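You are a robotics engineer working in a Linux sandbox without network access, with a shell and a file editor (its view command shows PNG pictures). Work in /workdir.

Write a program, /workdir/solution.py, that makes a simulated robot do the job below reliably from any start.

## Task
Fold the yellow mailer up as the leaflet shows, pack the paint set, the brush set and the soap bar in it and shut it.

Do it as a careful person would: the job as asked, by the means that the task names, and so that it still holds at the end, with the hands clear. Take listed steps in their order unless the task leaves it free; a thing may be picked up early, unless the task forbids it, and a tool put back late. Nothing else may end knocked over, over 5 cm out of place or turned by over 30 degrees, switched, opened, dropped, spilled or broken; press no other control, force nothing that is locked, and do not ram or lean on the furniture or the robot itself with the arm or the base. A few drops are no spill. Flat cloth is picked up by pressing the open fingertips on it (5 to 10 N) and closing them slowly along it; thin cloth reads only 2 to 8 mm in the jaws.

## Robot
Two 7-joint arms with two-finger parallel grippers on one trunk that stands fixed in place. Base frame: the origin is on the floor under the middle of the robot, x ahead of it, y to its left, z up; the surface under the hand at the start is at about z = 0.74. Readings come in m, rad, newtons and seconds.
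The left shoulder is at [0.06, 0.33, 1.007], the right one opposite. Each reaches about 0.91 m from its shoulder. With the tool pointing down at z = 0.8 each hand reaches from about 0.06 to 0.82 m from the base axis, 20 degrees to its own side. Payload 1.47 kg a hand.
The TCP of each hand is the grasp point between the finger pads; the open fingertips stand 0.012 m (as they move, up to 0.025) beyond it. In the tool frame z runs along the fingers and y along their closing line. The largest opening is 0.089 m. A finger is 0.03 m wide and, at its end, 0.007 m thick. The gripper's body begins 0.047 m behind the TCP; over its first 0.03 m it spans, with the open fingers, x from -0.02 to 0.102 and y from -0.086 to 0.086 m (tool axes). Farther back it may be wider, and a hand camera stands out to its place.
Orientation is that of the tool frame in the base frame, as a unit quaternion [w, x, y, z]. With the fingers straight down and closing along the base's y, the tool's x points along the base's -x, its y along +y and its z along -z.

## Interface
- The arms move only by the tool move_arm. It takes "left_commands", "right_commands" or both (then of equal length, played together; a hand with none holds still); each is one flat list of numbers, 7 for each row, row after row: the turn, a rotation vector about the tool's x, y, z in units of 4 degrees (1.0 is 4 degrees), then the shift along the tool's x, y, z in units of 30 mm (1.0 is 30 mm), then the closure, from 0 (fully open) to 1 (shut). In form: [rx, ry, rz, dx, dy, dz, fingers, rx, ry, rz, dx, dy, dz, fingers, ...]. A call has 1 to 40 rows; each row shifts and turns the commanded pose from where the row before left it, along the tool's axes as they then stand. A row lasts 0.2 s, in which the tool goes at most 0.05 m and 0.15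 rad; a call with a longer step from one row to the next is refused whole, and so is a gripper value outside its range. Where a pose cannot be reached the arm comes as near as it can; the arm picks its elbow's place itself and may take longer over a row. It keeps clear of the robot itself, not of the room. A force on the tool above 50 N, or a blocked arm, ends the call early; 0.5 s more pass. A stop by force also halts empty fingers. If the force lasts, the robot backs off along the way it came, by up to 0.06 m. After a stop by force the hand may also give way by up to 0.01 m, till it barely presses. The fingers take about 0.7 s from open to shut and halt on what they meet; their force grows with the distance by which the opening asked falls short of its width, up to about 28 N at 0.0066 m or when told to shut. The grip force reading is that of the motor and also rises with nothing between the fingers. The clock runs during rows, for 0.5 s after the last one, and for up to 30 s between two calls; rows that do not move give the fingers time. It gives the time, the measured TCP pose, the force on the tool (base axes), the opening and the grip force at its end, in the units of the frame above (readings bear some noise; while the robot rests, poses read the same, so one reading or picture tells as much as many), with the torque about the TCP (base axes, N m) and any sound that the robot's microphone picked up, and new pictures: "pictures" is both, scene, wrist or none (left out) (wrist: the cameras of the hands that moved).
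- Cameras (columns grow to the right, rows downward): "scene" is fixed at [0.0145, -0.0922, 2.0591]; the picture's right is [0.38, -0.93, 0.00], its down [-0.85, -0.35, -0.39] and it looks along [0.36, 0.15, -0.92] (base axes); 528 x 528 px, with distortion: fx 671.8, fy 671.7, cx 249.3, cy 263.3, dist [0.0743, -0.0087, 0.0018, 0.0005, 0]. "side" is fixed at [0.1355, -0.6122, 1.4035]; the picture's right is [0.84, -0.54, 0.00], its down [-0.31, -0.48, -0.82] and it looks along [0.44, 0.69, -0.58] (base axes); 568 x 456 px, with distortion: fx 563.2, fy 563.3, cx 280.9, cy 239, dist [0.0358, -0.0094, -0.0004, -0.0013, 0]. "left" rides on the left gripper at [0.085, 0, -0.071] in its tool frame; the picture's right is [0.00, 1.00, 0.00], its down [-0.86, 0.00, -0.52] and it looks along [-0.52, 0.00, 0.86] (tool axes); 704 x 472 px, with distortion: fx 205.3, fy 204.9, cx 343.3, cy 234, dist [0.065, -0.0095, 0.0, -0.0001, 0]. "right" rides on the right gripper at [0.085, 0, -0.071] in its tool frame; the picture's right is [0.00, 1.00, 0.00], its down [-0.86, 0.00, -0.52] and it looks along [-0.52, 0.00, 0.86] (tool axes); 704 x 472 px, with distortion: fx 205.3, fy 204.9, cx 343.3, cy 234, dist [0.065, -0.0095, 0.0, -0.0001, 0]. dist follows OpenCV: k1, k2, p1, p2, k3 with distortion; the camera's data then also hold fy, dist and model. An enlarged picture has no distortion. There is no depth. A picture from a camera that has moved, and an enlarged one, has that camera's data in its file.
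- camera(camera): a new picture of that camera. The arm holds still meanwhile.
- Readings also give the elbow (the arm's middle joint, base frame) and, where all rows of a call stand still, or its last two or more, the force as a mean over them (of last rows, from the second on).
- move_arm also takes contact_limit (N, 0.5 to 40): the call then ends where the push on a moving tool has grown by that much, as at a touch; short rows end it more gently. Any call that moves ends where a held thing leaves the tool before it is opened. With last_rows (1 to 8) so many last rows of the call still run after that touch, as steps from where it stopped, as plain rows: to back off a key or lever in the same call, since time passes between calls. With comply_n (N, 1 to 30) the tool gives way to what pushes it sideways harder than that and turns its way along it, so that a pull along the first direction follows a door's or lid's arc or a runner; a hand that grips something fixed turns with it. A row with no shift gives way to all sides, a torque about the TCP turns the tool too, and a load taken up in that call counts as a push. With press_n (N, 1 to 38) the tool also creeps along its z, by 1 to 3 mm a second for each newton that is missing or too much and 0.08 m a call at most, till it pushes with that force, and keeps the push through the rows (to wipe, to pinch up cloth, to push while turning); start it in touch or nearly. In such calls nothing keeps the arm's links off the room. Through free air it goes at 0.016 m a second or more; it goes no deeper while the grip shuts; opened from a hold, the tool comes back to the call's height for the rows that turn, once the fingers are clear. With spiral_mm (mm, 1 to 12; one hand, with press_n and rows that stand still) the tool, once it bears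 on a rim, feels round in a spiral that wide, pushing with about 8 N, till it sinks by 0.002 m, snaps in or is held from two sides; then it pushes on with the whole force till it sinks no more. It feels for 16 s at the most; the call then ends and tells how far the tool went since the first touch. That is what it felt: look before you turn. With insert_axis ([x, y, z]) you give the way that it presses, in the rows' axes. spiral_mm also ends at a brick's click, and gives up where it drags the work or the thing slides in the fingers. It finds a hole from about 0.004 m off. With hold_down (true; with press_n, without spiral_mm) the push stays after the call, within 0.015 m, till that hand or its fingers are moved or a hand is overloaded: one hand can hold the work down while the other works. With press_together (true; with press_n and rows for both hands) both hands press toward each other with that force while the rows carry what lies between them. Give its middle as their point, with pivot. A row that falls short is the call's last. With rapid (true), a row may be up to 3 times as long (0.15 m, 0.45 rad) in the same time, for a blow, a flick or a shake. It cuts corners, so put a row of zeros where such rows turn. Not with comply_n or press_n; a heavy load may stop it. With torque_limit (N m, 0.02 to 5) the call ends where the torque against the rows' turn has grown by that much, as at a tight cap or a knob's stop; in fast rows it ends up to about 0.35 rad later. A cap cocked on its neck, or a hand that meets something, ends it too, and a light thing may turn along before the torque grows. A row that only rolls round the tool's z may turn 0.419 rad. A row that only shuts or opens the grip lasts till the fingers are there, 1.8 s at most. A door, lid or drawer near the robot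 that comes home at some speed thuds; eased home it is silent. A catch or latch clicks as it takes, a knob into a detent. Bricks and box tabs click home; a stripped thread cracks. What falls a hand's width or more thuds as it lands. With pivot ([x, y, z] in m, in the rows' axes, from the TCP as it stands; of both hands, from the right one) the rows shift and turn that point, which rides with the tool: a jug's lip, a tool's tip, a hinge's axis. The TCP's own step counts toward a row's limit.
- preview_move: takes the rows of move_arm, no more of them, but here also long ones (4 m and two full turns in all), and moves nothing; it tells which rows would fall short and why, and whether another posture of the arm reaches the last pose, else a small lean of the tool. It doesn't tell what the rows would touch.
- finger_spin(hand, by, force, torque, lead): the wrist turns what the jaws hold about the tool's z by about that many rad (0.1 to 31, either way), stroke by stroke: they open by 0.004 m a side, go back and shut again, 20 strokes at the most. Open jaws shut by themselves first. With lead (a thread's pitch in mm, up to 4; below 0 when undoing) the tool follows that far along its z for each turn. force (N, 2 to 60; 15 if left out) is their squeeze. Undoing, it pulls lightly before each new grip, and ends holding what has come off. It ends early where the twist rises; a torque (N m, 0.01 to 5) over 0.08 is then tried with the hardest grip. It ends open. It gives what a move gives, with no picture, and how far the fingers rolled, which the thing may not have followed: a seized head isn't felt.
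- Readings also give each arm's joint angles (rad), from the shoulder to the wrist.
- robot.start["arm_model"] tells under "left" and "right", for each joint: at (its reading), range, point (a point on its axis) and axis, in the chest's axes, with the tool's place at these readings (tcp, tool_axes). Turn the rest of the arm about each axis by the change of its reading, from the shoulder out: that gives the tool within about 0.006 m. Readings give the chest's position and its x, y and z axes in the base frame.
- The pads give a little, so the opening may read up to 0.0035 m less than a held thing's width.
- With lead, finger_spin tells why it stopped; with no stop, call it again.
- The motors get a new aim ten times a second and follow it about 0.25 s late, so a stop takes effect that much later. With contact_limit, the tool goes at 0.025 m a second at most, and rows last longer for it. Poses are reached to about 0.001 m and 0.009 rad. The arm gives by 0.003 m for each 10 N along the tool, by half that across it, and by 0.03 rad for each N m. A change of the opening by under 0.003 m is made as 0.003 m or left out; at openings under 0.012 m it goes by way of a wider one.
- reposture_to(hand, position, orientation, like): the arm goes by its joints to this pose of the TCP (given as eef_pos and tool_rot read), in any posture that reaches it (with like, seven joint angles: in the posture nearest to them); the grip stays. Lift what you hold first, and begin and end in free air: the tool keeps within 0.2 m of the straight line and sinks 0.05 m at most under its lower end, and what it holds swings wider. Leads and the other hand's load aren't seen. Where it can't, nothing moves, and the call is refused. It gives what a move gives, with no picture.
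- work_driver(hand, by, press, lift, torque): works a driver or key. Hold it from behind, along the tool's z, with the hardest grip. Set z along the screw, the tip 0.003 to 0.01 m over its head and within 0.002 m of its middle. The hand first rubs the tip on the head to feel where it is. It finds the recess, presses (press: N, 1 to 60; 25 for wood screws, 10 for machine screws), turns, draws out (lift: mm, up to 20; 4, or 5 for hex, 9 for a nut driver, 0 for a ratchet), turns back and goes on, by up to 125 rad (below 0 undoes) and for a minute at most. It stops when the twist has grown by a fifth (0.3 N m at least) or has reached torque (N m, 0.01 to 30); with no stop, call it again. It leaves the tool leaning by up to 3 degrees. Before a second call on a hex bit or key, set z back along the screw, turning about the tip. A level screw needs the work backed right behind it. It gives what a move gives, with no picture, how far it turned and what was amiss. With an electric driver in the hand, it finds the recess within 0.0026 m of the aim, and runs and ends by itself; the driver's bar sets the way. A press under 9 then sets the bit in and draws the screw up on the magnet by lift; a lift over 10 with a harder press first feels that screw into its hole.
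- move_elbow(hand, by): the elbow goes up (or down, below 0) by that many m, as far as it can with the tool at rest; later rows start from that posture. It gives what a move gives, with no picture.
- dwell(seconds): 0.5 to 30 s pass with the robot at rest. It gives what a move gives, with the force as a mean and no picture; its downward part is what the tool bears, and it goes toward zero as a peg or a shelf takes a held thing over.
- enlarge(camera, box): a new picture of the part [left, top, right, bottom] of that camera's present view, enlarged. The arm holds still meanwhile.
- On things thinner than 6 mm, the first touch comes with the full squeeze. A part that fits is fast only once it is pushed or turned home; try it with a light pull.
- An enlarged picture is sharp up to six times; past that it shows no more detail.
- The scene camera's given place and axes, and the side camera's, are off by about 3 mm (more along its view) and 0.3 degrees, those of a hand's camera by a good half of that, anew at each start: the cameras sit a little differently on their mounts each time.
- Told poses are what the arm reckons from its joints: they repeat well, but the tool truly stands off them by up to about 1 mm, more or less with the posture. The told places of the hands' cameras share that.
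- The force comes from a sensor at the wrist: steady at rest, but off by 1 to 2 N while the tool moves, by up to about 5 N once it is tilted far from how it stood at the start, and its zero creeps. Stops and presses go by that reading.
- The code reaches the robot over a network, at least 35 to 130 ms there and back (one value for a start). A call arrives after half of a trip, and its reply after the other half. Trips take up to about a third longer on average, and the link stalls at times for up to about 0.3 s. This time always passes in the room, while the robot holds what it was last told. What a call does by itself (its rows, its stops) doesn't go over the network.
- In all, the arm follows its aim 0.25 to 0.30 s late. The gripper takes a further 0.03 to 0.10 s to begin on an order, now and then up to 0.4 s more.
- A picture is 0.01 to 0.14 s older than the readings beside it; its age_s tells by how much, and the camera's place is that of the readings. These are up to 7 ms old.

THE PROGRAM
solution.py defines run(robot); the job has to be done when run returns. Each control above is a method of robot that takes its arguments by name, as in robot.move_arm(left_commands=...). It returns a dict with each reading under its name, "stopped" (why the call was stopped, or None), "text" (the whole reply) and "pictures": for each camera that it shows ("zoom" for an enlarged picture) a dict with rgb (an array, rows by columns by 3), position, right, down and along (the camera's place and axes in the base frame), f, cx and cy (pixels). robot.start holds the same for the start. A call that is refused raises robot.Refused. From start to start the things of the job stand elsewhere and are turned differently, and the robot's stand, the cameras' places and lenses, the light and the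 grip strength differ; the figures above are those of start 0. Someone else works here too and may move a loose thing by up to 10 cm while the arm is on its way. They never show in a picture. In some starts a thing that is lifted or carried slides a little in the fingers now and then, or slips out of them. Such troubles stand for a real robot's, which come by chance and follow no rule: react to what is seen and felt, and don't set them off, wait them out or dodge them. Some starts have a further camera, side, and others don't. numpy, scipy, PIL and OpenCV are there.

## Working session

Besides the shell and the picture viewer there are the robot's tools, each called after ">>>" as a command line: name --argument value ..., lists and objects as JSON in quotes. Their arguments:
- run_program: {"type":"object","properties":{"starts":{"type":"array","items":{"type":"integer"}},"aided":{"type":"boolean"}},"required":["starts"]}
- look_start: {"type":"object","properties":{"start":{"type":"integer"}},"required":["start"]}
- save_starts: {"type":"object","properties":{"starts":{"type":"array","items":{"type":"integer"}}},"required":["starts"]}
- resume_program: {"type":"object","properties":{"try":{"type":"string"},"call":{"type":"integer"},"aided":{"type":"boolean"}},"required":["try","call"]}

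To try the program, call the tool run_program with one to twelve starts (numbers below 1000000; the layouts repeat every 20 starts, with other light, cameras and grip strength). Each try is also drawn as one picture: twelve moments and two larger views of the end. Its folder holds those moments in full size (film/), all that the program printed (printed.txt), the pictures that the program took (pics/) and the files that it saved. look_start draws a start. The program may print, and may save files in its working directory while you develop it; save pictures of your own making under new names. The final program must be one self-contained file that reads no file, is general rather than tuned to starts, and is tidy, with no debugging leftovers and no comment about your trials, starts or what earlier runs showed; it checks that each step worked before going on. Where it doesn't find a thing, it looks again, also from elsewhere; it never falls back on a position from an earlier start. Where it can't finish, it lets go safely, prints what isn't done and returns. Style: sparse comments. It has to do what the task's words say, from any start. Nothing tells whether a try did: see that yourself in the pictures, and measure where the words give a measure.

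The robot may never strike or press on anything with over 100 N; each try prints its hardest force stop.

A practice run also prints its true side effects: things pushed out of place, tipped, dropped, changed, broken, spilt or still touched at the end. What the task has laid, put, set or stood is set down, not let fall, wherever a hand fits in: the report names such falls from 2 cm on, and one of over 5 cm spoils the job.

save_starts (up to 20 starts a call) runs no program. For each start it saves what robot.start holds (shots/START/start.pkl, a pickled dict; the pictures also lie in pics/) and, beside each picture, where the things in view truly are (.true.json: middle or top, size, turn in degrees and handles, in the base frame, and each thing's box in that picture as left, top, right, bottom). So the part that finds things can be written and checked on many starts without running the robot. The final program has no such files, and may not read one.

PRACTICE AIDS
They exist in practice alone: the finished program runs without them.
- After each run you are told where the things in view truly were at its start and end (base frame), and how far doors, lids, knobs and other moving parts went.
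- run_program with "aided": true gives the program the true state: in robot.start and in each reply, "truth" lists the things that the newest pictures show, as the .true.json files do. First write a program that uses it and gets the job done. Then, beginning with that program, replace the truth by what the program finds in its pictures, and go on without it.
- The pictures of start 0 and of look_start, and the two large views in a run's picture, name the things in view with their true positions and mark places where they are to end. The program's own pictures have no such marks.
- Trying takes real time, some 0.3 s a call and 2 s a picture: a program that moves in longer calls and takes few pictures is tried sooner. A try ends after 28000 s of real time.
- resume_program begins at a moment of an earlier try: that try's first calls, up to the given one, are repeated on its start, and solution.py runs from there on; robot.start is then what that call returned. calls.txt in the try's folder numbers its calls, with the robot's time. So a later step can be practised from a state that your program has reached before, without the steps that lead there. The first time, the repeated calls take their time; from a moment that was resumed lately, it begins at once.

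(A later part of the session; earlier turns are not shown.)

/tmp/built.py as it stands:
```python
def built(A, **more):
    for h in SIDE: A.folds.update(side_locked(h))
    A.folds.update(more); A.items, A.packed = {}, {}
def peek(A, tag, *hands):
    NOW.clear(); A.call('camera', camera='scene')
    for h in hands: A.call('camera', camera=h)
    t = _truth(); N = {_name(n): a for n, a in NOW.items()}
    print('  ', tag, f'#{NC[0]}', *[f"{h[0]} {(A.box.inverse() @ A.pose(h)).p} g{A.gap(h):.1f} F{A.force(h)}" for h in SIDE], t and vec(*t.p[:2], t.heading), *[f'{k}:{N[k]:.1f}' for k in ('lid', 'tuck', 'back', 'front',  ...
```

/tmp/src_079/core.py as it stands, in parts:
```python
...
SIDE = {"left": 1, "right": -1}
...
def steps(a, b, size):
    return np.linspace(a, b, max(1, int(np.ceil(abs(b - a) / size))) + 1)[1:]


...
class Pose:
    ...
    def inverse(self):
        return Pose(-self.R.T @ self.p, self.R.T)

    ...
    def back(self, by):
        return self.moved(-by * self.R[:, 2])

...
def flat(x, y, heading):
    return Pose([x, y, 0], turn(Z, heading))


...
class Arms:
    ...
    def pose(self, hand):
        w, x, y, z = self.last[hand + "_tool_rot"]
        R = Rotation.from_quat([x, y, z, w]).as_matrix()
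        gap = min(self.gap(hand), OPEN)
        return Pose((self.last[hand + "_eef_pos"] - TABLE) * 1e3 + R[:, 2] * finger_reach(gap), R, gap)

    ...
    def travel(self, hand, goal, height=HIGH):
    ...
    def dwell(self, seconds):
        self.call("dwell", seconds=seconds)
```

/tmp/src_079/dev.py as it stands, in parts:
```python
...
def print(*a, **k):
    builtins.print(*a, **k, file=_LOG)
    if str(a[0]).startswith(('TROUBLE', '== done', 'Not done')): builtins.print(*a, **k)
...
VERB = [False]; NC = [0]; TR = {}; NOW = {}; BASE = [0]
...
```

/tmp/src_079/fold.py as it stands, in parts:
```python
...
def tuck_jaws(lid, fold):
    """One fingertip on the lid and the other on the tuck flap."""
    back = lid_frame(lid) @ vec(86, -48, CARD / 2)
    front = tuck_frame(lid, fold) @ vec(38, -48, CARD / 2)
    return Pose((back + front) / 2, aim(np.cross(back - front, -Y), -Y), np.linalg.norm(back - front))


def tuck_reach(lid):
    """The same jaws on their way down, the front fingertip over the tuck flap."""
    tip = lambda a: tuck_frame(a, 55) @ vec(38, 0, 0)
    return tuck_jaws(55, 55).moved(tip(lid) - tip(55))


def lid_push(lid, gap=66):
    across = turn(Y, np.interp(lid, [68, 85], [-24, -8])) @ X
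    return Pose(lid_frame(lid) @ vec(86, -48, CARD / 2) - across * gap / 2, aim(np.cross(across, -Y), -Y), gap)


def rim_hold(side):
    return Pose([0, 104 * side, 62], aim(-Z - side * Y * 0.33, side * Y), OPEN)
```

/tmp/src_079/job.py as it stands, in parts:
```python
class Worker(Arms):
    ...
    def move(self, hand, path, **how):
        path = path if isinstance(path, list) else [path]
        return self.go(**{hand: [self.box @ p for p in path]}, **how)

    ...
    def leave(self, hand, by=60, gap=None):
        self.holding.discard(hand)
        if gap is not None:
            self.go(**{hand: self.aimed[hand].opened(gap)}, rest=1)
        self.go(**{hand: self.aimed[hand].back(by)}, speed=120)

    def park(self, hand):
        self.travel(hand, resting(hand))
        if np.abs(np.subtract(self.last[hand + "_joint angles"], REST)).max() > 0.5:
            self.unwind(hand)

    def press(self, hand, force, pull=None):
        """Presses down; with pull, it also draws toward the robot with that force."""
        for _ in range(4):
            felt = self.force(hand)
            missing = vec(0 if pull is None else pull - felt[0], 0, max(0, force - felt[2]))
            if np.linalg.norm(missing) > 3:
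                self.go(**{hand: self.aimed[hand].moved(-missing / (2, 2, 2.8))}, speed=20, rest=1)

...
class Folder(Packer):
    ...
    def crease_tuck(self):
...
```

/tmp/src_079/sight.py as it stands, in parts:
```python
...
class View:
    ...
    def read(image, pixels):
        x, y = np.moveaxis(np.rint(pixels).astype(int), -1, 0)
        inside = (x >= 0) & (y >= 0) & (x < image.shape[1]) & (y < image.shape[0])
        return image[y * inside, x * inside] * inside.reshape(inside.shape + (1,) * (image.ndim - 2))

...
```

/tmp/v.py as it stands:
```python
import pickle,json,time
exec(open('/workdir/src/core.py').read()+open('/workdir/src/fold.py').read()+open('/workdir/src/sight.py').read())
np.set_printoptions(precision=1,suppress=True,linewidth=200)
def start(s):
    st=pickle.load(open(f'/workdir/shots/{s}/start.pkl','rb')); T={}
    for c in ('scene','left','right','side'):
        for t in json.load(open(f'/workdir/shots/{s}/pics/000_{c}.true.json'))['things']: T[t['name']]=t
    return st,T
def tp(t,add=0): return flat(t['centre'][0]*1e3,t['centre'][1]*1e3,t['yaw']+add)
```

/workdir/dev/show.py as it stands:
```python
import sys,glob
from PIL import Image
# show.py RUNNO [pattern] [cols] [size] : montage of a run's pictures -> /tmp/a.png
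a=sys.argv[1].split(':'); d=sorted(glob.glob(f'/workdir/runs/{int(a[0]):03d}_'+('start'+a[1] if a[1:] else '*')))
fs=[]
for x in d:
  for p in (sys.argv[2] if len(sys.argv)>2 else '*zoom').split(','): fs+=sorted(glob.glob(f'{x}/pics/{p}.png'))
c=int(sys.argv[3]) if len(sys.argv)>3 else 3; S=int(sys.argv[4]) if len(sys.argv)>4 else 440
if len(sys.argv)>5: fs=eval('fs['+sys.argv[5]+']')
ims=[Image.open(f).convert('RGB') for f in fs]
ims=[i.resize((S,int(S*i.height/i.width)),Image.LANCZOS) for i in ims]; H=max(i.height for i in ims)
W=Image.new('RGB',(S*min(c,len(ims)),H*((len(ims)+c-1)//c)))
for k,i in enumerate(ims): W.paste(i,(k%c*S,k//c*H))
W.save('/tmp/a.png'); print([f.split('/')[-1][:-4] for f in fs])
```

```bash
cd /workdir; cat runs/081_start67/log.txt
```

```text
box [525.6   0.2   0.2] 0.2940581784591536
 #1 t679 r [ 525.7 -104.7   62.8] e[-0.4 -0.9  0.8] a0.1 F[ 0.1 -1.1  1.1] g88.9 
 #2 t680 r [ 526.2 -104.2   62.3] e[ 1.  -0.5  7. ] a0.4 F[-3.  -3.2 11.8] g89.3 
 #3 t682 r [ 525.8 -104.    62.1] e[ 3.1 -0.3  9.7] a0.7 F[-1.4 -2.9 15.7] g89.3 
 #4 t682 r [ 525.6 -104.2   62.1] e[ 4.5 -0.5 11.3] a0.8 F[ 0.1 -2.6 16.6] g89.3 
 #5 t684 r [ 525.5 -104.    62. ] e[ 5.4 -0.3 12.4] a0.9 F[ 0.3 -3.2 19.6] g89.3 
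 #6 t686 l [501.5 129.4 191. ] e[-0.5 -0.6  0.8] a0.3 F[ 0.   0.1 -0.2] g69.8 
 #7 t688 l [502.1  59.3 192.3] e[-0.3 -0.7  2.1] a0.2 F[ 0.1  0.4 -0.2] g69.8 
 #8 t689 l [502.   59.6 191.4] e[-0.5 -0.3  1.2] a0.1 F[0.4 0.1 0.2] g3.1 
 #9 t694 l [477.8  59.3 129.2] e[-0.6 -0.4  1.8] a0.4 F[-0.9  2.2  0.9] g3.1 
 #11 t710 l [488.5  59.2 167.5] e[ 0.2 -0.6  1.6] a0.1 F[1.  1.2 0.1] g3.1 
 #12 t711 l [488.1  59.  167.6] e[-0.2 -1.   1.7] a0.1 F[0.  0.1 0.2] g30.0 
 #13 t712 l [487.8 119.9 167.2] e[-0.2 -0.1  1.3] a0.2 F[0.1 0.  0.1] g30.0 
 #14 t717 l [551.4  47.8 191.6] e[-0.5 -0.6  0.9] a0.2 F[ 0.  -0.4 -0.1] g64.7 
 #15 t720 l [484.4  47.  120. ] e[-0.5 -1.   2.4] a0.1 F[ 0.3 -0.8  2.1] g63.6 
 #16 t723 l [499.2  46.7 106.3] e[-2.1 -1.3  1.5] a0.4 F[-3.1  0.3  2. ] g37.4 
 #17 t724 l [492.2  46.9  86.2] e[-2.3 -1.   1.6] a0.5 F[-2.9 -0.5  2.9] g37.8 
   lid68 #20 l [-33.1  46.8  86.2] g37.8 F[-2.9 -0.5  2.9] r [  -1.1 -104.2   61.8] g89.7 F[-0.4 -2.7 18.2] [525.  -2.   0.] lid:66.8 tuck:118.3 back:90.3 front:89.5 left wing:87.9 right wing:87.9
 #21 t728 l [467.1  47.   58.4] e[-1.1 -0.9  1.9] a0.1 F[-0.7  0.4  2.9] g65.9 
   shut #24 l [-58.2  47.1  58.4] g65.9 F[-0.7  0.4  2.9] r [  -1.1 -104.2   61.8] g89.7 F[-0.2 -2.5 18.4] [525.  -2.   0.] lid:91.1 tuck:88.5 back:91.1 front:89.2 left wing:88.0 right wing:87.9
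```

```bash
cd /workdir; (cat /tmp/built.py; cat <<'E'
def trial(A):
    built(A, lid=32, **{'left wing': 86, 'right wing': 86})
    b = A.pose('right') @ rim_hold(-1).back(30).inverse(); A.box = flat(*b.p[:2], b.heading); print('box', b.p, b.heading)
    P = lambda tag: peek(A, tag, 'left', 'right')
    A.folds['lid'] = 33.8; VERB[0] = True
    A.move("right", rim_hold(-1), speed=25)
    A.press("right", 20, 2)
    A.crease_tuck()
    A.travel("left", A.box @ tuck_reach(15))
    A.move("left", [tuck_reach(a) for a in steps(15, 55, 8)], speed=60)
    A.move("left", [tuck_jaws(55, a) for a in steps(55, 122, 8)], speed=40)
    A.move("left", [tuck_jaws(a, 122) for a in steps(55, 68, 3)], speed=30)
    A.move("left", [lid_push(68, 44)] + [lid_push(a) for a in np.linspace(68, 93, 6)], speed=30, rest=1); P('shut')
    A.dwell(20); P('dwelt')
    for hand in SIDE:
        A.leave(hand, 40); P('left')
        A.park(hand); P('parked')
E
) | ./mk; cat /tmp/i.py; python3 dev/show.py 79:67 '362_scene,392_scene' 2 700
```

```text
exec(open('/tmp/v.py').read())
from PIL import Image
def pic(run,n):
    d=json.load(open(f'/workdir/runs/{run}/pics/{n}.json')); d={k:(np.array(v) if isinstance(v,list) else v) for k,v in d.items()}
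    d['rgb']=np.array(Image.open(f'/workdir/runs/{run}/pics/{n}.png').convert('RGB')); return d
def sight(run,call):
    S=Sight(); _,S.drift,S.trust,S.cloth=pickle.load(open(f'/workdir/runs/{run}/state_{call:03d}.pkl','rb')); return S
['362_scene', '392_scene']
```

>>> resume_program --try "079_start67" --call 333 --aided true

```text
start 67: the program ran to its end; ended at 761 s after 41 calls; force stops 0; side effects: none; picture: runs/082_start67/film.png
truly, at the start (base frame, m): yellow mailer middle [0.434, 0.061, 0.741], turned -92.0 degrees; paint set middle [0.402, 0.424, 0.749], turned -21.0 degrees; yellow mailer inside top [0.438, 0.061, 0.743], turned -92.0 degrees; brush set middle [0.354, -0.272, 0.748], turned -60.0 degrees; soap bar middle [0.509, 0.372, 0.749], turned -100.0 degrees; yellow mailer right outer wall middle [0.428, -0.064, 0.741], turned to 0.0 degrees (shut 90.0, open 0.0); yellow mailer right front ear middle [0.337, -0.052, 0.741], turned to -0.0 degrees (shut 90.0, open 0.0); yellow mailer right wall top middle [0.427, -0.098, 0.741], turned to 0.0 degrees (shut 90.0, open 0.0); yellow mailer right inner wall middle [0.426, -0.133, 0.741], turned to 0.0 degrees (shut 90.0, open 0.0); yellow mailer left inner wall middle [0.442, 0.255, 0.741], turned to 0.0 degrees (shut 90.0, open 0.0); yellow mailer left wall top middle [0.44, 0.221, 0.741], turned to 0.0 degrees (shut 90.0, open 0.0); yellow mailer front wall middle [0.341, 0.065, 0.741], turned to 0.0 degrees (shut 90.0, open 0.0); yellow mailer right back ear middle [0.52, -0.06, 0.741], turned to 0.0 degrees (shut 90.0, open 0.0); yellow mailer left outer wall middle [0.439, 0.186, 0.741], turned to 0.0 degrees (shut 90.0, open 0.0); yellow mailer left front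 ear middle [0.347, 0.182, 0.741], turned to -0.0 degrees (shut 90.0, open 0.0); yellow mailer back wall middle [0.527, 0.057, 0.741], turned to -0.0 degrees (shut 90.0, open 0.0)
truly, at the end (base frame, m): yellow mailer right wall top middle [0.525, -0.092, 0.804], turned to 94.8 degrees (shut 90.0, open 0.0); yellow mailer left wall top middle [0.524, 0.089, 0.804], turned to 94.8 degrees (shut 90.0, open 0.0); yellow mailer right outer wall middle [0.525, -0.095, 0.773], turned to 89.6 degrees (shut 90.0, open 0.0); yellow mailer left outer wall middle [0.524, 0.092, 0.773], turned to 89.6 degrees (shut 90.0, open 0.0); yellow mailer right lid wing middle [0.525, -0.084, 0.779], turned to 87.9 degrees (shut 90.0, open 0.0); yellow mailer right inner wall middle [0.525, -0.088, 0.773], turned to 85.6 degrees (shut 90.0, open 0.0); yellow mailer left lid wing middle [0.525, 0.081, 0.779], turned to 88.0 degrees (shut 90.0, open 0.0); yellow mailer left inner wall middle [0.524, 0.085, 0.773], turned to 85.5 degrees (shut 90.0, open 0.0); yellow mailer lid middle [0.525, -0.002, 0.802], turned to 91.0 degrees (shut 90.0, open 0.0)
truly, parts that move: yellow mailer right outer wall turns from 90 (shut) to 0 (open) degrees: 0 at the start, 0 to 90 on the way, 89.6 at the end; yellow mailer right front ear turns from 90 (shut) to 0 (open) degrees: -0 at the start, -0 to -0 on the way, -0 at the end; yellow mailer right wall top turns from 90 (shut) to 0 (open) degrees: 0 at the start, 0 to 94.9 on the way, 94.8 at the end; yellow mailer right inner wall turns from 90 (shut) to 0 (open) degrees: 0 at the start, 0 to 86.6 on the way, 85.6 at the end; yellow mailer left inner wall turns from 90 (shut) to 0 (open) degrees: 0 at the start, 0 to 86.9 on the way, 85.5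 at the end; yellow mailer left wall top turns from 90 (shut) to 0 (open) degrees: 0 at the start, 0 to 94.9 on the way, 94.8 at the end; yellow mailer front wall turns from 90 (shut) to 0 (open) degrees: 0 at the start, 0 to 89.5 on the way, 89.4 at the end; yellow mailer right back ear turns from 90 (shut) to 0 (open) degrees: 0 at the start, 0 to 0 on the way, 0 at the end
```

```bash
cd /workdir; cat runs/082_start67/log.txt
```

```text
box [525.6   0.2   0.2] 0.2940581784591536
 #1 t679 r [ 525.7 -104.7   62.8] e[-0.4 -0.9  0.8] a0.1 F[ 0.1 -1.1  1.1] g88.9 
 #2 t680 r [ 526.2 -104.2   62.3] e[ 1.  -0.5  7. ] a0.4 F[-3.  -3.2 11.8] g89.3 
 #3 t682 r [ 525.8 -104.    62.1] e[ 3.1 -0.3  9.7] a0.7 F[-1.4 -2.9 15.7] g89.3 
 #4 t682 r [ 525.6 -104.2   62.1] e[ 4.5 -0.5 11.3] a0.8 F[ 0.1 -2.6 16.6] g89.3 
 #5 t684 r [ 525.5 -104.    62. ] e[ 5.4 -0.3 12.4] a0.9 F[ 0.3 -3.2 19.6] g89.3 
 #6 t686 l [501.5 129.4 191. ] e[-0.5 -0.6  0.8] a0.3 F[ 0.   0.1 -0.2] g69.8 
 #7 t688 l [502.1  59.3 192.3] e[-0.3 -0.7  2.1] a0.2 F[ 0.1  0.4 -0.2] g69.8 
 #8 t689 l [502.   59.6 191.4] e[-0.5 -0.3  1.2] a0.1 F[0.4 0.1 0.2] g3.1 
 #9 t694 l [477.8  59.3 129.2] e[-0.6 -0.4  1.8] a0.4 F[-0.9  2.2  0.9] g3.1 
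 #11 t710 l [488.5  59.2 167.5] e[ 0.2 -0.6  1.6] a0.1 F[1.  1.2 0.1] g3.1 
 #12 t711 l [488.1  59.  167.6] e[-0.2 -1.   1.7] a0.1 F[0.  0.1 0.2] g30.0 
 #13 t712 l [487.8 119.9 167.2] e[-0.2 -0.1  1.3] a0.2 F[0.1 0.  0.1] g30.0 
 #14 t717 l [551.4  47.8 191.6] e[-0.5 -0.6  0.9] a0.2 F[ 0.  -0.4 -0.1] g64.7 
 #15 t720 l [484.4  47.  120. ] e[-0.5 -1.   2.4] a0.1 F[ 0.3 -0.8  2.1] g63.6 
 #16 t722 l [498.6  46.6 107. ] e[-2.8 -1.3  2.1] a0.4 F[-3.5  0.1  2.7] g37.4 
 #17 t724 l [492.1  46.7  86.7] e[-2.3 -1.3  2.1] a0.3 F[-3.  -0.5  3.2] g38.2 
 #18 t727 l [467.3  47.2  58.4] e[-1.  -0.6  1.7] a0.6 F[ 0.2 -0.1  2.1] g66.7 
   shut #21 l [-58.   47.3  58.4] g66.7 F[ 0.2 -0.1  2.1] r [  -1.1 -104.2   61.8] g89.7 F[-0.4 -2.6 18.6] [525.  -2.   0.] lid:90.9 tuck:88.7 back:91.0 front:89.3 left wing:88.0 right wing:87.9
   dwelt #25 l [-57.9  47.4  58.2] g66.3 F[-0.1 -0.3  1.5] r [  -1.1 -104.1   61.8] g89.7 F[-0.2 -2.3 18.5] [525.  -2.   0.] lid:91.0 tuck:88.6 back:91.0 front:89.4 left wing:88.0 right wing:87.9
 #26 t750 l [461.6  47.4  97.2] e[-1.  -0.4  1. ] a0.4 F[ 0.  -0.3 -0.2] g66.3 
   left #29 l [-63.8  47.5  97.2] g66.3 F[ 0.  -0.3 -0.2] r [  -1.1 -104.1   61.8] g89.7 F[-0.2 -2.4 18. ] [525.  -2.   0.] lid:91.0 tuck:88.6 back:91.0 front:89.4 left wing:88.0 right wing:87.9
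 #30 t756 l [400.1 370.1 265.9] e[0.1 0.1 0.9] a0.2 F[ 0.3 -0.2 -0.1] g88.9 
   parked #33 l [-123.6  370.5  265.9] g88.9 F[ 0.3 -0.2 -0.1] r [  -1.5 -104.1   61.6] g89.7 F[-0.5 -2.2 18.5] [525.  -2.   0.] lid:91.0 tuck:88.6 back:91.0 front:89.4 left wing:88.0 right wing:87.9
 #34 t758 r [ 519.8 -116.6   88. ] e[-0.3 -0.2  0.5] a0.3 F[ 0.  -0.4  0.2] g88.9 
   left #37 l [-123.2  370.1  265.8] g88.9 F[ 0.3 -0.2  0.1] r [  -6.4 -116.7   88. ] g88.9 F[ 0.  -0.4  0.2] [525.  -2.   0.] lid:91.0 tuck:88.6 back:91.0 front:89.4 left wing:88.0 right wing:87.9
 #38 t761 r [ 398.5 -369.2  265.6] e[-1.5  0.8  0.6] a0.4 F[-0.5 -0.7 -0.1] g88.9 
   parked #41 l [-123.1  370.3  265.5] g88.9 F[0.2 0.  0.1] r [-128.9 -368.8  265.6] g88.9 F[-0.5 -0.7 -0.1] [525.  -2.   0.] lid:91.0 left wing:88.0 right wing:87.9
```

```bash
cd /workdir; diff <(sed -n '/def shut_lid/,/^def plan/p' /tmp/final_079.py) <(sed -n '/def shut_lid/,$p' src/job.py); python3 - <<'E'
from PIL import Image
fs=[('079_start67/pics/359_left',(320,110,440,240)),('079_start67/pics/393_left',(320,110,440,240)),('079_start67/pics/432_left',(320,110,440,240)),('079_start67/pics/418_left',(320,110,440,240)),
('079_start67/pics/360_right',(230,150,350,280)),('079_start67/pics/394_right',(230,150,350,280)),('079_start67/pics/433_right',(230,150,350,280)),('079_start67/film/05_757s',(250,190,400,350))]
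W=Image.new('RGB',(1440,780))
for k,(f,b) in enumerate(fs):
    im=Image.open(f'/workdir/runs/{f}.png').convert('RGB')
    if 'left' in f: b=(340,160,480,310)
    if 'right' in f: b=(220,160,360,310)
    im=im.crop(b).resize((360,390),Image.LANCZOS)
    if 'film' not in f: im=im.rotate(180)
    W.paste(im,(k%4*360,k//4*390))
W.save('/tmp/a.png')
E
```

```text
11a12
>         self.note("tuck", "left")
13a15
>         self.note("shut", "left")
21,23d22
< 
< 
< def plan():
```

View /tmp/a.png

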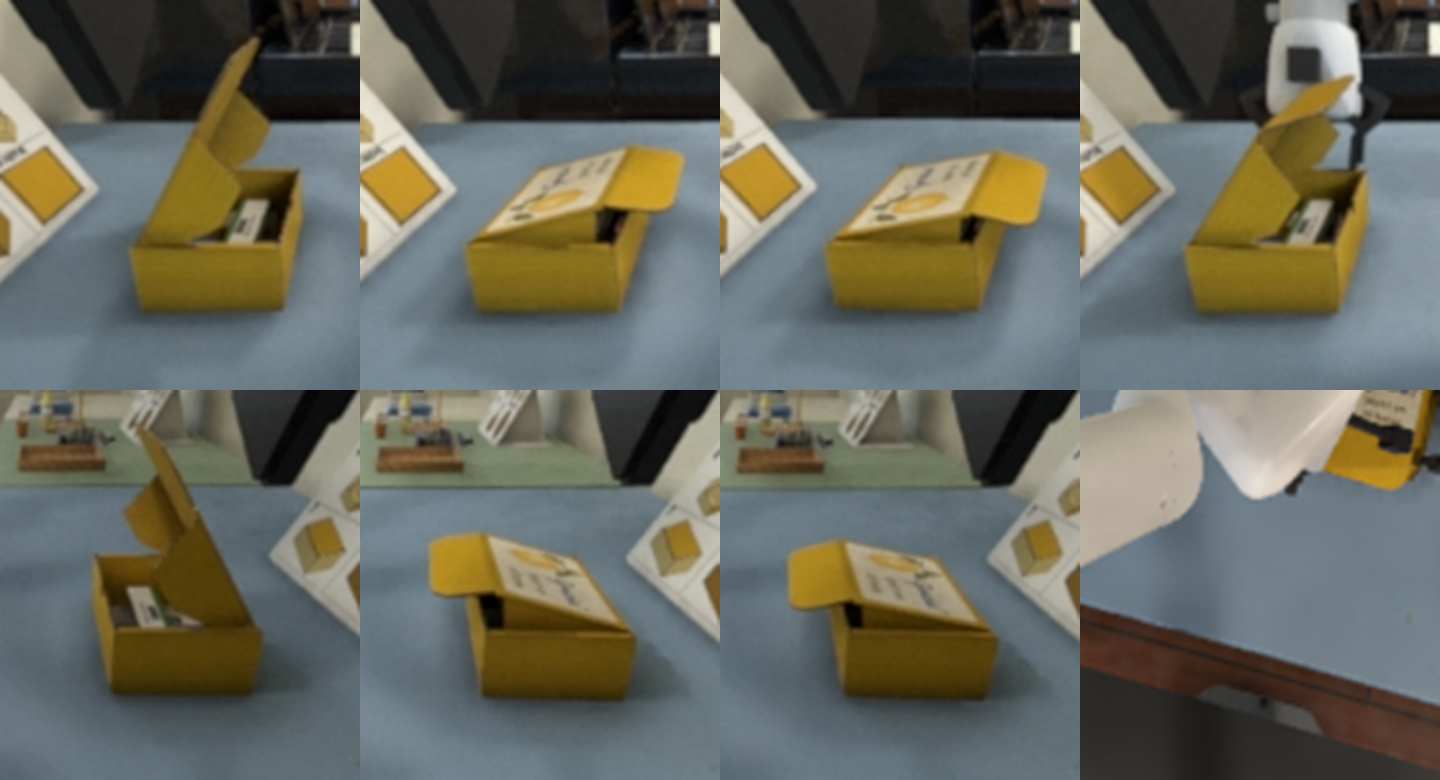

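```bash
cd /workdir; (cat /tmp/built.py; cat <<'E'
def trial(A):
    built(A, lid=32, **{'left wing': 86, 'right wing': 86})
    b = A.pose('left') @ tuck_reach(15).inverse(); A.box = flat(*b.p[:2], b.heading); print('box', b.p, b.heading)
    P = lambda tag: peek(A, tag, 'left', 'right')
    VERB[0] = True; P('start')
    A.move("left", [tuck_reach(a) for a in steps(15, 55, 8)], speed=60); P('down')
    A.move("left", [tuck_jaws(55, a) for a in steps(55, 122, 8)], speed=40); P('tuck')
    A.move("left", [tuck_jaws(a, 122) for a in steps(55, 68, 3)], speed=30); P('lid')
    A.move("left", [lid_push(68, 44)] + [lid_push(a) for a in np.linspace(68, 93, 6)], speed=30, rest=1); P('shut')
E
) | ./mk
```

```text
(no output)
```

>>> resume_program --try "079_start67" --call 347 --aided true

```text
start 67: the program ran to its end; ended at 730 s after 19 calls; force stops 0; side effects: kit box lid is still touched; kit box right side is still touched; kit box right roll is still touched; picture: runs/083_start67/film.png
truly, at the start (base frame, m): yellow mailer middle [0.434, 0.061, 0.741], turned -92.0 degrees; paint set middle [0.402, 0.424, 0.749], turned -21.0 degrees; yellow mailer inside top [0.438, 0.061, 0.743], turned -92.0 degrees; brush set middle [0.354, -0.272, 0.748], turned -60.0 degrees; soap bar middle [0.509, 0.372, 0.749], turned -100.0 degrees; yellow mailer right outer wall middle [0.428, -0.064, 0.741], turned to 0.0 degrees (shut 90.0, open 0.0); yellow mailer right front ear middle [0.337, -0.052, 0.741], turned to -0.0 degrees (shut 90.0, open 0.0); yellow mailer right wall top middle [0.427, -0.098, 0.741], turned to 0.0 degrees (shut 90.0, open 0.0); yellow mailer right inner wall middle [0.426, -0.133, 0.741], turned to 0.0 degrees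 (shut 90.0, open 0.0); yellow mailer left inner wall middle [0.442, 0.255, 0.741], turned to 0.0 degrees (shut 90.0, open 0.0); yellow mailer left wall top middle [0.44, 0.221, 0.741], turned to 0.0 degrees (shut 90.0, open 0.0); yellow mailer front wall middle [0.341, 0.065, 0.741], turned to 0.0 degrees (shut 90.0, open 0.0); yellow mailer right back ear middle [0.52, -0.06, 0.741], turned to 0.0 degrees (shut 90.0, open 0.0); yellow mailer left outer wall middle [0.439, 0.186, 0.741], turned to 0.0 degrees (shut 90.0, open 0.0); yellow mailer left front ear middle [0.347, 0.182, 0.741], turned to -0.0 degrees (shut 90.0, open 0.0); yellow mailer back wall middle [0.527, 0.057, 0.741], turned to -0.0 degrees (shut 90.0, open 0.0)
truly, at the end (base frame, m): yellow mailer middle [0.525, -0.001, 0.741], turned -90.0 degrees; yellow mailer right wall top middle [0.525, -0.091, 0.804], turned to 94.9 degrees (shut 90.0, open 0.0); yellow mailer right lid wing middle [0.525, -0.084, 0.779], turned to 87.9 degrees (shut 90.0, open 0.0); yellow mailer right outer wall middle [0.525, -0.095, 0.773], turned to 89.6 degrees (shut 90.0, open 0.0); yellow mailer right inner wall middle [0.525, -0.088, 0.773], turned to 85.5 degrees (shut 90.0, open 0.0); yellow mailer left front ear middle [0.49, 0.089, 0.772], turned to 89.5 degrees (shut 90.0, open 0.0); yellow mailer front wall middle [0.463, -0.002, 0.773], turned to 89.2 degrees (shut 90.0, open 0.0); yellow mailer tuck flap middle [0.466, -0.002, 0.772], turned to 88.6 degrees (shut 90.0, open 0.0); yellow mailer left wall top middle [0.524, 0.089, 0.804], turned to 93.4 degrees (shut 90.0, open 0.0); yellow mailer left lid wing middle [0.524, 0.081, 0.779], turned to 89.0 degrees (shut 90.0, open 0.0); yellow mailer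 lid middle [0.525, -0.001, 0.802], turned to 91.0 degrees (shut 90.0, open 0.0); yellow mailer left inner wall middle [0.524, 0.085, 0.773], turned to 86.0 degrees (shut 90.0, open 0.0); yellow mailer left outer wall middle [0.524, 0.092, 0.773], turned to 89.6 degrees (shut 90.0, open 0.0); yellow mailer back wall middle [0.585, -0.001, 0.773], turned to 91.2 degrees (shut 90.0, open 0.0); mailer leaflet middle [0.833, 0.034, 0.873], turned -89.0 degrees
truly, parts that move: yellow mailer right outer wall turns from 90 (shut) to 0 (open) degrees: 0 at the start, 0 to 89.6 on the way, 89.6 at the end; yellow mailer right front ear turns from 90 (shut) to 0 (open) degrees: -0 at the start, -0 to -0 on the way, -0 at the end; yellow mailer right wall top turns from 90 (shut) to 0 (open) degrees: 0 at the start, 0 to 94.9 on the way, 94.9 at the end; yellow mailer right inner wall turns from 90 (shut) to 0 (open) degrees: 0 at the start, 0 to 86.6 on the way, 85.5 at the end; yellow mailer left inner wall turns from 90 (shut) to 0 (open) degrees: 0 at the start, 0 to 86.9 on the way, 86 at the end; yellow mailer left wall top turns from 90 (shut) to 0 (open) degrees: 0 at the start, 0 to 93.4 on the way, 93.4 at the end; yellow mailer front wall turns from 90 (shut) to 0 (open) degrees: 0 at the start, 0 to 89.5 on the way, 89.2 at the end; yellow mailer right back ear turns from 90 (shut) to 0 (open) degrees: 0 at the start, 0 to 0 on the way, 0 at the end
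```

```bash
cd /workdir; cat runs/083_start67/log.txt
```

```text
box [526.1   1.1   1.3] -0.008205607895850483
   start #3 l [ 26.1  47.5 192.2] g65.1 F[ 0.4 -0.6  0.3] r [  -1.9 -104.4   61.8] g89.7 F[-2.5 -2.5 19.7] [524.  -1.   0.] lid:30.9 tuck:50.7 back:89.6 front:89.5 left wing:83.8 right wing:83.3
 #4 t721 l [486.9  48.5 120.2] e[ 1.  -0.5  2.7] a0.6 F[ 0.5 -0.4  2.7] g63.2 
   down #7 l [-39.2  47.4 120.2] g63.2 F[ 0.5 -0.4  2.7] r [  -2.  -104.4   61.7] g89.7 F[-2.6 -2.6 20.1] [524.  -1.   0.] lid:55.1 tuck:55.4 back:90.9 front:89.5 left wing:88.2 right wing:87.9
 #8 t724 l [499.5  47.7 104.6] e[-2.6 -1.3 -0.3] a0.2 F[-3.4  0.2  2.1] g37.8 
   tuck #11 l [-26.6  46.6 104.6] g37.8 F[-3.4  0.2  2.1] r [  -2.  -104.4   61.7] g89.7 F[-2.2 -2.3 19.1] [524.  -1.   0.] lid:56.4 tuck:120.3 back:90.4 front:89.5 left wing:88.2 right wing:87.9
 #12 t726 l [494.7  48.8  84.9] e[-0.4 -0.1  0.2] a0.6 F[-0.7 -0.4  2.9] g38.6 
   lid #15 l [-31.4  47.7  84.9] g38.6 F[-0.7 -0.4  2.9] r [  -2.  -104.4   61.7] g89.7 F[-2.  -2.  18.8] [525.  -1.   0.] lid:66.4 tuck:122.1 back:90.5 front:89.5 left wing:88.4 right wing:87.9
 #16 t730 l [469.7  48.4  58. ] e[ 0.6 -0.7  1.3] a0.4 F[-0.5  1.   4.4] g66.7 
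   shut #19 l [-56.4  47.3  58. ] g66.7 F[-0.5  1.   4.4] r [  -2.  -104.4   61.7] g89.7 F[-2.  -2.  18.9] [525.  -1.   0.] lid:91.0 tuck:88.6 back:91.2 front:89.2 left wing:89.0 right wing:87.9
```

```bash
cd /workdir; (cat /tmp/built.py; cat <<'E'
def trial(A):
    built(A, lid=32, **{'left wing': 86, 'right wing': 86})
    A.box = flat(526, 1, 0)
    P = lambda tag: peek(A, tag, 'left', 'right')
    VERB[0] = True; P('start')
E
) | ./mk
```

```text
(no output)
```

>>> resume_program --try "079_start67" --call 351 --aided true

```text
start 67: the program ran to its end; ended at 727 s after 3 calls; force stops 0; side effects: kit box lid is still touched; kit box right roll is still touched; picture: runs/084_start67/film.png
truly, at the start (base frame, m): yellow mailer middle [0.434, 0.061, 0.741], turned -92.0 degrees; paint set middle [0.402, 0.424, 0.749], turned -21.0 degrees; yellow mailer inside top [0.438, 0.061, 0.743], turned -92.0 degrees; brush set middle [0.354, -0.272, 0.748], turned -60.0 degrees; soap bar middle [0.509, 0.372, 0.749], turned -100.0 degrees; yellow mailer right outer wall middle [0.428, -0.064, 0.741], turned to 0.0 degrees (shut 90.0, open 0.0); yellow mailer right front ear middle [0.337, -0.052, 0.741], turned to -0.0 degrees (shut 90.0, open 0.0); yellow mailer right wall top middle [0.427, -0.098, 0.741], turned to 0.0 degrees (shut 90.0, open 0.0); yellow mailer right inner wall middle [0.426, -0.133, 0.741], turned to 0.0 degrees (shut 90.0, open 0.0); yellow mailer left inner wall middle [0.442, 0.255, 0.741], turned to 0.0 degrees (shut 90.0, open 0.0); yellow mailer left wall top middle [0.44, 0.221, 0.741], turned to 0.0 degrees (shut 90.0, open 0.0); yellow mailer front wall middle [0.341, 0.065, 0.741], turned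 to 0.0 degrees (shut 90.0, open 0.0); yellow mailer right back ear middle [0.52, -0.06, 0.741], turned to 0.0 degrees (shut 90.0, open 0.0); yellow mailer left outer wall middle [0.439, 0.186, 0.741], turned to 0.0 degrees (shut 90.0, open 0.0); yellow mailer left front ear middle [0.347, 0.182, 0.741], turned to -0.0 degrees (shut 90.0, open 0.0); yellow mailer back wall middle [0.527, 0.057, 0.741], turned to -0.0 degrees (shut 90.0, open 0.0)
truly, at the end (base frame, m): yellow mailer middle [0.513, 0.005, 0.741], turned -83.0 degrees; yellow mailer right wall top middle [0.524, -0.084, 0.804], turned to 94.7 degrees (shut 90.0, open 0.0); yellow mailer right lid wing middle [0.521, -0.077, 0.785], turned to 88.1 degrees (shut 90.0, open 0.0); yellow mailer right outer wall middle [0.524, -0.087, 0.773], turned to 89.6 degrees (shut 90.0, open 0.0); yellow mailer right inner wall middle [0.523, -0.081, 0.773], turned to 85.5 degrees (shut 90.0, open 0.0); yellow mailer tuck flap middle [0.435, -0.004, 0.791], turned to 50.5 degrees (shut 90.0, open 0.0); yellow mailer left wall top middle [0.503, 0.095, 0.804], turned to 93.3 degrees (shut 90.0, open 0.0); yellow mailer front wall middle [0.452, -0.002, 0.773], turned to 89.5 degrees (shut 90.0, open 0.0); yellow mailer lid middle [0.514, 0.005, 0.808], turned to 85.4 degrees (shut 90.0, open 0.0); yellow mailer left lid wing middle [0.502, 0.087, 0.785], turned to 88.9 degrees (shut 90.0, open 0.0); yellow mailer left inner wall middle [0.503, 0.091, 0.773], turned to 86.1 degrees (shut 90.0, open 0.0); yellow mailer left outer wall middle [0.502, 0.098, 0.773], turned to 89.6 degrees (shut 90.0, open 0.0); yellow mailer back wall middle [0.574, 0.013, 0.773], turned to 91.2 degrees (shut 90.0, open 0.0); mailer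 leaflet middle [0.833, 0.034, 0.873], turned -89.0 degrees
truly, parts that move: yellow mailer right outer wall turns from 90 (shut) to 0 (open) degrees: 0 at the start, 0 to 89.6 on the way, 89.6 at the end; yellow mailer right front ear turns from 90 (shut) to 0 (open) degrees: -0 at the start, -0 to -0 on the way, -0 at the end; yellow mailer right wall top turns from 90 (shut) to 0 (open) degrees: 0 at the start, 0 to 95.7 on the way, 94.7 at the end; yellow mailer right inner wall turns from 90 (shut) to 0 (open) degrees: 0 at the start, 0 to 85.5 on the way, 85.5 at the end; yellow mailer left inner wall turns from 90 (shut) to 0 (open) degrees: 0 at the start, 0 to 86.8 on the way, 86.1 at the end; yellow mailer left wall top turns from 90 (shut) to 0 (open) degrees: 0 at the start, 0 to 93.9 on the way, 93.3 at the end; yellow mailer front wall turns from 90 (shut) to 0 (open) degrees: 0 at the start, 0 to 89.5 on the way, 89.5 at the end; yellow mailer right back ear turns from 90 (shut) to 0 (open) degrees: 0 at the start, 0 to 0 on the way, 0 at the end
```

```bash
cd /workdir; cat runs/084_start67/log.txt
```

```text
   start #3 l [-93.2  47.3  87.5] g65.9 F[ 0.5 -0.2  1. ] r [  -1.7 -104.1   62.3] g88.9 F[ 0.  -0.3  3. ] [513.   5.   7.] lid:85.4 tuck:50.5 back:91.2 front:89.5 left wing:88.9 right wing:88.1
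```

```bash
cd /workdir; ls runs/084_start67 runs/084_start67/film; cat runs/084_start67/calls.txt | tail -12; cat runs/084_start67/printed.txt; tail -25 runs/083_start67/calls.txt | tr '\n' ';'
```

```text
runs/084_start67:
calls.txt
film
film.png
log.txt
pics
printed.txt
solution.py

runs/084_start67/film:
00_713s.png
01_713s.png
02_713s.png
03_726s.png
04_726s.png
05_726s.png
06_726s.png
07_726s.png
08_726s.png
09_727s.png
10_727s.png
11_727s.png
343 712.9 s dwell
344 715.5 s move_arm
345 716.7 s move_arm
346 718.0 s move_arm
347 717.5 s move_arm
348 720.1 s move_arm
349 721.5 s move_arm
350 723.1 s move_arm
351 726.3 s move_arm
352 726.4 s camera
353 726.5 s camera
354 726.6 s camera
342 694.8 s move_arm;343 707.4 s dwell;344 710.0 s move_arm;345 711.4 s move_arm;346 712.6 s move_arm;347 717.5 s move_arm;348 717.6 s camera;349 717.7 s camera;350 717.8 s camera;351 720.9 s move_arm;352 721.0 s camera;353 721.1 s camera;354 721.2 s camera;355 723.6 s move_arm;356 723.7 s camera;357 723.8 s camera;358 723.9 s camera;359 726.1 s move_arm;360 726.3 s camera;361 726.4 s camera;362 726.5 s camera;363 729.7 s move_arm;364 729.8 s camera;365 729.9 s camera;366 730.0 s camera;
```

>>> resume_program --try "079_start67" --call 349 --aided true

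```text
start 67: the program ran to its end; ended at 722 s after 3 calls; force stops 0; side effects: kit box flap is still touched; kit box right roll is still touched; picture: runs/085_start67/film.png
truly, at the start (base frame, m): yellow mailer middle [0.434, 0.061, 0.741], turned -92.0 degrees; paint set middle [0.402, 0.424, 0.749], turned -21.0 degrees; yellow mailer inside top [0.438, 0.061, 0.743], turned -92.0 degrees; brush set middle [0.354, -0.272, 0.748], turned -60.0 degrees; soap bar middle [0.509, 0.372, 0.749], turned -100.0 degrees; yellow mailer right outer wall middle [0.428, -0.064, 0.741], turned to 0.0 degrees (shut 90.0, open 0.0); yellow mailer right front ear middle [0.337, -0.052, 0.741], turned to -0.0 degrees (shut 90.0, open 0.0); yellow mailer right wall top middle [0.427, -0.098, 0.741], turned to 0.0 degrees (shut 90.0, open 0.0); yellow mailer right inner wall middle [0.426, -0.133, 0.741], turned to 0.0 degrees (shut 90.0, open 0.0); yellow mailer left inner wall middle [0.442, 0.255, 0.741], turned to 0.0 degrees (shut 90.0, open 0.0); yellow mailer left wall top middle [0.44, 0.221, 0.741], turned to 0.0 degrees (shut 90.0, open 0.0); yellow mailer front wall middle [0.341, 0.065, 0.741], turned to 0.0 degrees (shut 90.0, open 0.0); yellow mailer right back ear middle [0.52, -0.06, 0.741], turned to 0.0 degrees (shut 90.0, open 0.0); yellow mailer left outer wall middle [0.439, 0.186, 0.741], turned to 0.0 degrees (shut 90.0, open 0.0); yellow mailer left front ear middle [0.347, 0.182, 0.741], turned to -0.0 degrees (shut 90.0, open 0.0); yellow mailer back wall middle [0.527, 0.057, 0.741], turned to -0.0 degrees (shut 90.0, open 0.0)
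truly, at the end (base frame, m): yellow mailer middle [0.524, -0.001, 0.742], turned -90.0 degrees; yellow mailer right wall top middle [0.525, -0.092, 0.804], turned to 94.9 degrees (shut 90.0, open 0.0); yellow mailer right lid wing middle [0.521, -0.084, 0.816], turned to 87.9 degrees (shut 90.0, open 0.0); yellow mailer right outer wall middle [0.525, -0.095, 0.773], turned to 89.6 degrees (shut 90.0, open 0.0); yellow mailer tuck flap middle [0.457, -0.002, 0.854], turned to 57.7 degrees (shut 90.0, open 0.0); yellow mailer lid middle [0.534, -0.001, 0.835], turned to 58.2 degrees (shut 90.0, open 0.0); yellow mailer left wall top middle [0.524, 0.089, 0.804], turned to 93.3 degrees (shut 90.0, open 0.0); yellow mailer front wall middle [0.462, -0.002, 0.773], turned to 89.5 degrees (shut 90.0, open 0.0); yellow mailer left outer wall middle [0.524, 0.092, 0.773], turned to 89.6 degrees (shut 90.0, open 0.0); yellow mailer back wall middle [0.585, -0.001, 0.773], turned to 90.8 degrees (shut 90.0, open 0.0); mailer leaflet middle [0.833, 0.034, 0.873], turned -89.0 degrees
truly, parts that move: yellow mailer right outer wall turns from 90 (shut) to 0 (open) degrees: 0 at the start, 0 to 89.6 on the way, 89.6 at the end; yellow mailer right front ear turns from 90 (shut) to 0 (open) degrees: -0 at the start, -0 to -0 on the way, -0 at the end; yellow mailer right wall top turns from 90 (shut) to 0 (open) degrees: 0 at the start, 0 to 95.7 on the way, 94.9 at the end; yellow mailer right inner wall turns from 90 (shut) to 0 (open) degrees: 0 at the start, 0 to 85.5 on the way, 85.5 at the end; yellow mailer left inner wall turns from 90 (shut) to 0 (open) degrees: 0 at the start, 0 to 86.8 on the way, 86.1 at the end; yellow mailer left wall top turns from 90 (shut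) to 0 (open) degrees: 0 at the start, 0 to 93.9 on the way, 93.3 at the end; yellow mailer front wall turns from 90 (shut) to 0 (open) degrees: 0 at the start, 0 to 89.5 on the way, 89.5 at the end; yellow mailer right back ear turns from 90 (shut) to 0 (open) degrees: 0 at the start, 0 to 0 on the way, 0 at the end
```

```bash
cd /workdir; cat runs/085_start67/log.txt
```

```text
   start #3 l [-39.6  47.4 115.2] g58.5 F[-0.7  0.1  0.9] r [  -2.  -105.    62.1] g89.3 F[ 0.2 -1.6  1.9] [524.  -1.   0.] lid:58.2 tuck:57.7 back:90.8 front:89.5 left wing:88.2 right wing:87.9
```

```bash
cd /workdir; python3 - <<'E'
import glob
for d in sorted(glob.glob('runs/079_*'))+sorted(glob.glob('runs/074_*')):
    L=[l.split() for l in open(d+'/calls.txt')]
    t=[float(l[1]) for l in L]; n=[l[3] for l in L]
    dt=[0]+[b-a for a,b in zip(t,t[1:])]
    dw=[i for i in range(len(L)) if n[i]=='dwell']
    print(d, open(d+'/printed.txt').read().count('lid'))
    for i in dw[4:]:
        if dt[i]>19: print('   ', i+1, ' '.join(f'{dt[j]:.1f}{"" if n[j]=="move_arm" else n[j][0]}' for j in range(i-8,min(len(L),i+6))))
E
```

```text
runs/079_start60 6
    373 2.7 1.5 2.1 5.4 2.8 2.7 1.9 3.8 20.7d 1.7 0.9 6.5 1.0 3.0
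    412 0.1c 0.2c 0.1c 6.8 2.7 2.5 1.7 3.3 20.7d 1.1 6.7 1.1 3.0 0.1c
    459 1.3 1.4 5.5 3.3 3.0 0.9 1.7 3.3 20.7d 1.0 6.7 1.7r 1.1 3.1
    498 0.1c 0.1c 0.2c 6.7 2.9 2.5 1.6 3.5 20.6d 2.0 6.7 1.1 3.2 0.1c
runs/079_start61 2
    413 2.6 1.4 1.2 5.3 2.6 2.5 1.7 3.2 20.6d 1.6 0.8 6.4 1.0 2.8
    460 2.6 1.4 1.2 4.8 2.6 2.4 1.6 3.2 20.5d 1.0 6.6 1.2 2.9 0.1c
runs/079_start64 2
    375 2.5 1.2 1.2 5.3 2.6 2.4 1.6 3.2 20.5d 1.6 0.8 6.3 1.0 2.8
    422 2.6 1.1 1.2 5.3 2.6 2.3 1.6 3.2 20.5d 1.0 6.6 1.3r 1.0 2.9
runs/079_start65 2
runs/079_start67 15
    352 2.6 1.2 1.3 5.6 3.2 2.4 1.8 3.8 20.6d 1.6 0.9 7.2 1.0 3.7
    391 0.1c 0.1c 0.1c 6.6 2.6 2.4 1.7 3.3 20.6d 1.0 6.6 1.0 2.9 0.1c
    429 0.1c 0.1c 0.1c 6.7 2.6 2.4 1.7 3.2 20.6d 1.0 6.6 1.1 2.8 0.1c
    467 0.1c 0.1c 0.1c 6.5 2.6 2.5 1.6 3.2 20.6d 1.1 6.6 1.0 3.0 0.1c
    505 0.1c 0.1c 0.1c 6.3 2.6 2.5 1.6 3.2 20.6d 1.1 6.4 1.0 3.0 0.1c
    543 0.1c 0.1c 0.1c 6.5 2.6 2.4 1.7 3.2 20.6d 1.0 6.5 1.0 3.1 0.0c
    581 0.1c 0.1c 0.1c 6.3 2.7 2.4 1.6 3.2 20.6d 1.0 6.7 1.0 3.8 0.1c
runs/079_start69 2
runs/079_start71 0
    383 2.6 1.2 1.4 4.9 2.6 2.5 1.6 3.2 20.6d 1.0 6.4 1.0 2.8 0.2c
runs/079_start73 0
    406 2.7 1.4 1.3 4.8 2.6 2.5 1.6 3.2 20.7d 1.2 6.4 1.1 3.6 0.1c
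runs/079_start75 0
    412 2.6 1.2 1.2 5.3 3.1 2.4 1.8 3.2 20.5d 1.0 6.6 1.0 2.8 0.0c
runs/079_start77 2
runs/079_start83 0
    373 2.6 1.2 1.2 4.7 2.6 2.9 2.6 3.2 20.5d 1.0 6.4 0.9 2.8 0.1c
runs/079_start86 10
    464 0.9 1.0 1.0 6.1 2.7 2.4 1.6 3.2 20.5d 1.0 6.7 1.1 2.9 0.1c
    568 0.0c 0.1c 0.1c 6.2 2.5 2.5 1.6 3.1 20.6d 0.9 6.4 1.0 2.9 0.1c
runs/074_start41 15
    437 2.7 1.2 1.2 5.4 3.2 2.2 1.6 3.0 20.6d 1.5 0.8 6.5 1.0 3.0
    465 1.2 1.0 1.1 6.3 2.7 2.2 1.6 2.9 20.6d 1.1 6.6 1.0 3.0 0.1c
    492 1.2 1.1 1.0 6.4 2.6 2.2 1.8 3.0 20.6d 1.0 6.6 1.1 3.0 0.1c
    519 1.3 1.0 1.0 6.2 2.7 2.2 1.6 3.1 20.6d 1.5 6.7 1.2 3.0 0.1c
    546 1.2 1.0 1.1 6.3 2.7 2.2 1.6 2.4 20.6d 1.5 0.8 6.6 1.0 3.1
    574 1.2 1.1 1.0 6.2 2.6 2.3 1.6 3.0 20.6d 1.4 0.8 6.6 1.2 3.0
    602 1.2 1.0 1.1 6.0 2.6 2.2 1.7 2.4 20.6d 1.4 0.9 6.4 1.0 3.0
runs/074_start42 0
    362 2.8 1.2 1.3 5.0 3.3 2.8 1.7 2.5 20.7d 1.1 6.5 1.0 3.1 0.2c
runs/074_start48 0
    384 2.7 1.3 1.2 4.9 2.6 2.8 1.7 2.4 20.7d 1.0 6.5 1.0 3.1 0.1c
runs/074_start49 0
    431 2.7 1.2 1.2 4.9 3.4 2.7 1.6 2.4 20.6d 1.1 6.6 1.1 3.0 0.2c
runs/074_start52 0
    370 1.6 1.2 1.2 4.7 3.2 2.3 1.6 2.4 20.5d 1.8 6.4 1.0 2.8 0.0c
runs/074_start56 0
    369 2.6 1.4 1.3 5.3 3.1 2.7 1.6 2.4 20.6d 0.9 6.4 1.0 2.9 0.1c
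runs/074_start57 0
    476 2.6 1.2 1.2 5.3 2.7 2.7 1.6 2.4 20.6d 1.2 6.4 1.0 2.9 0.1c
runs/074_start59 0
    381 2.6 1.3 1.2 5.4 2.6 2.2 1.7 2.4 20.6d 1.0 6.5 1.1 3.6 0.2c
runs/074_start63 15
    372 2.6 1.5 1.2 4.9 3.2 2.3 1.6 3.0 20.6d 1.7 0.9 6.4 1.0 2.9
    399 1.8 1.4 1.0 6.3 2.6 2.2 1.7 3.1 20.5d 1.1 6.6 1.1 3.0 0.0c
    426 1.2 1.1 1.0 6.3 2.6 2.2 1.7 3.0 20.6d 1.8 6.7 1.0 2.8 0.1c
    452 1.8 1.2 1.1 6.4 2.6 2.3 1.6 2.5 20.5d 1.5 1.7 6.6 1.1 3.0
    480 1.2 1.1 1.0 7.1 3.4 2.3 1.6 2.4 20.6d 1.1 6.6 1.0 3.1 0.1c
    506 1.8 1.3 1.0 6.3 2.6 2.4 1.8 3.0 20.5d 1.4 0.9 6.6 1.1 3.0
    534 1.2 1.1 1.0 6.8 2.7 2.2 1.7 2.4 20.6d 1.0 6.7 1.0 3.2 0.1c
runs/074_start66 0
    416 2.6 1.2 1.2 4.8 3.2 2.2 1.7 2.4 20.6d 1.2 6.4 1.0 3.0 0.1c
runs/074_start70 0
    385 2.6 1.5 1.2 5.0 2.6 2.2 1.7 2.5 20.6d 1.0 6.5 1.0 3.0 0.1c
runs/074_start74 0
    384 2.6 1.2 1.2 5.4 3.2 2.7 2.2 2.4 20.6d 1.0 6.4 1.0 3.6 0.1c
```

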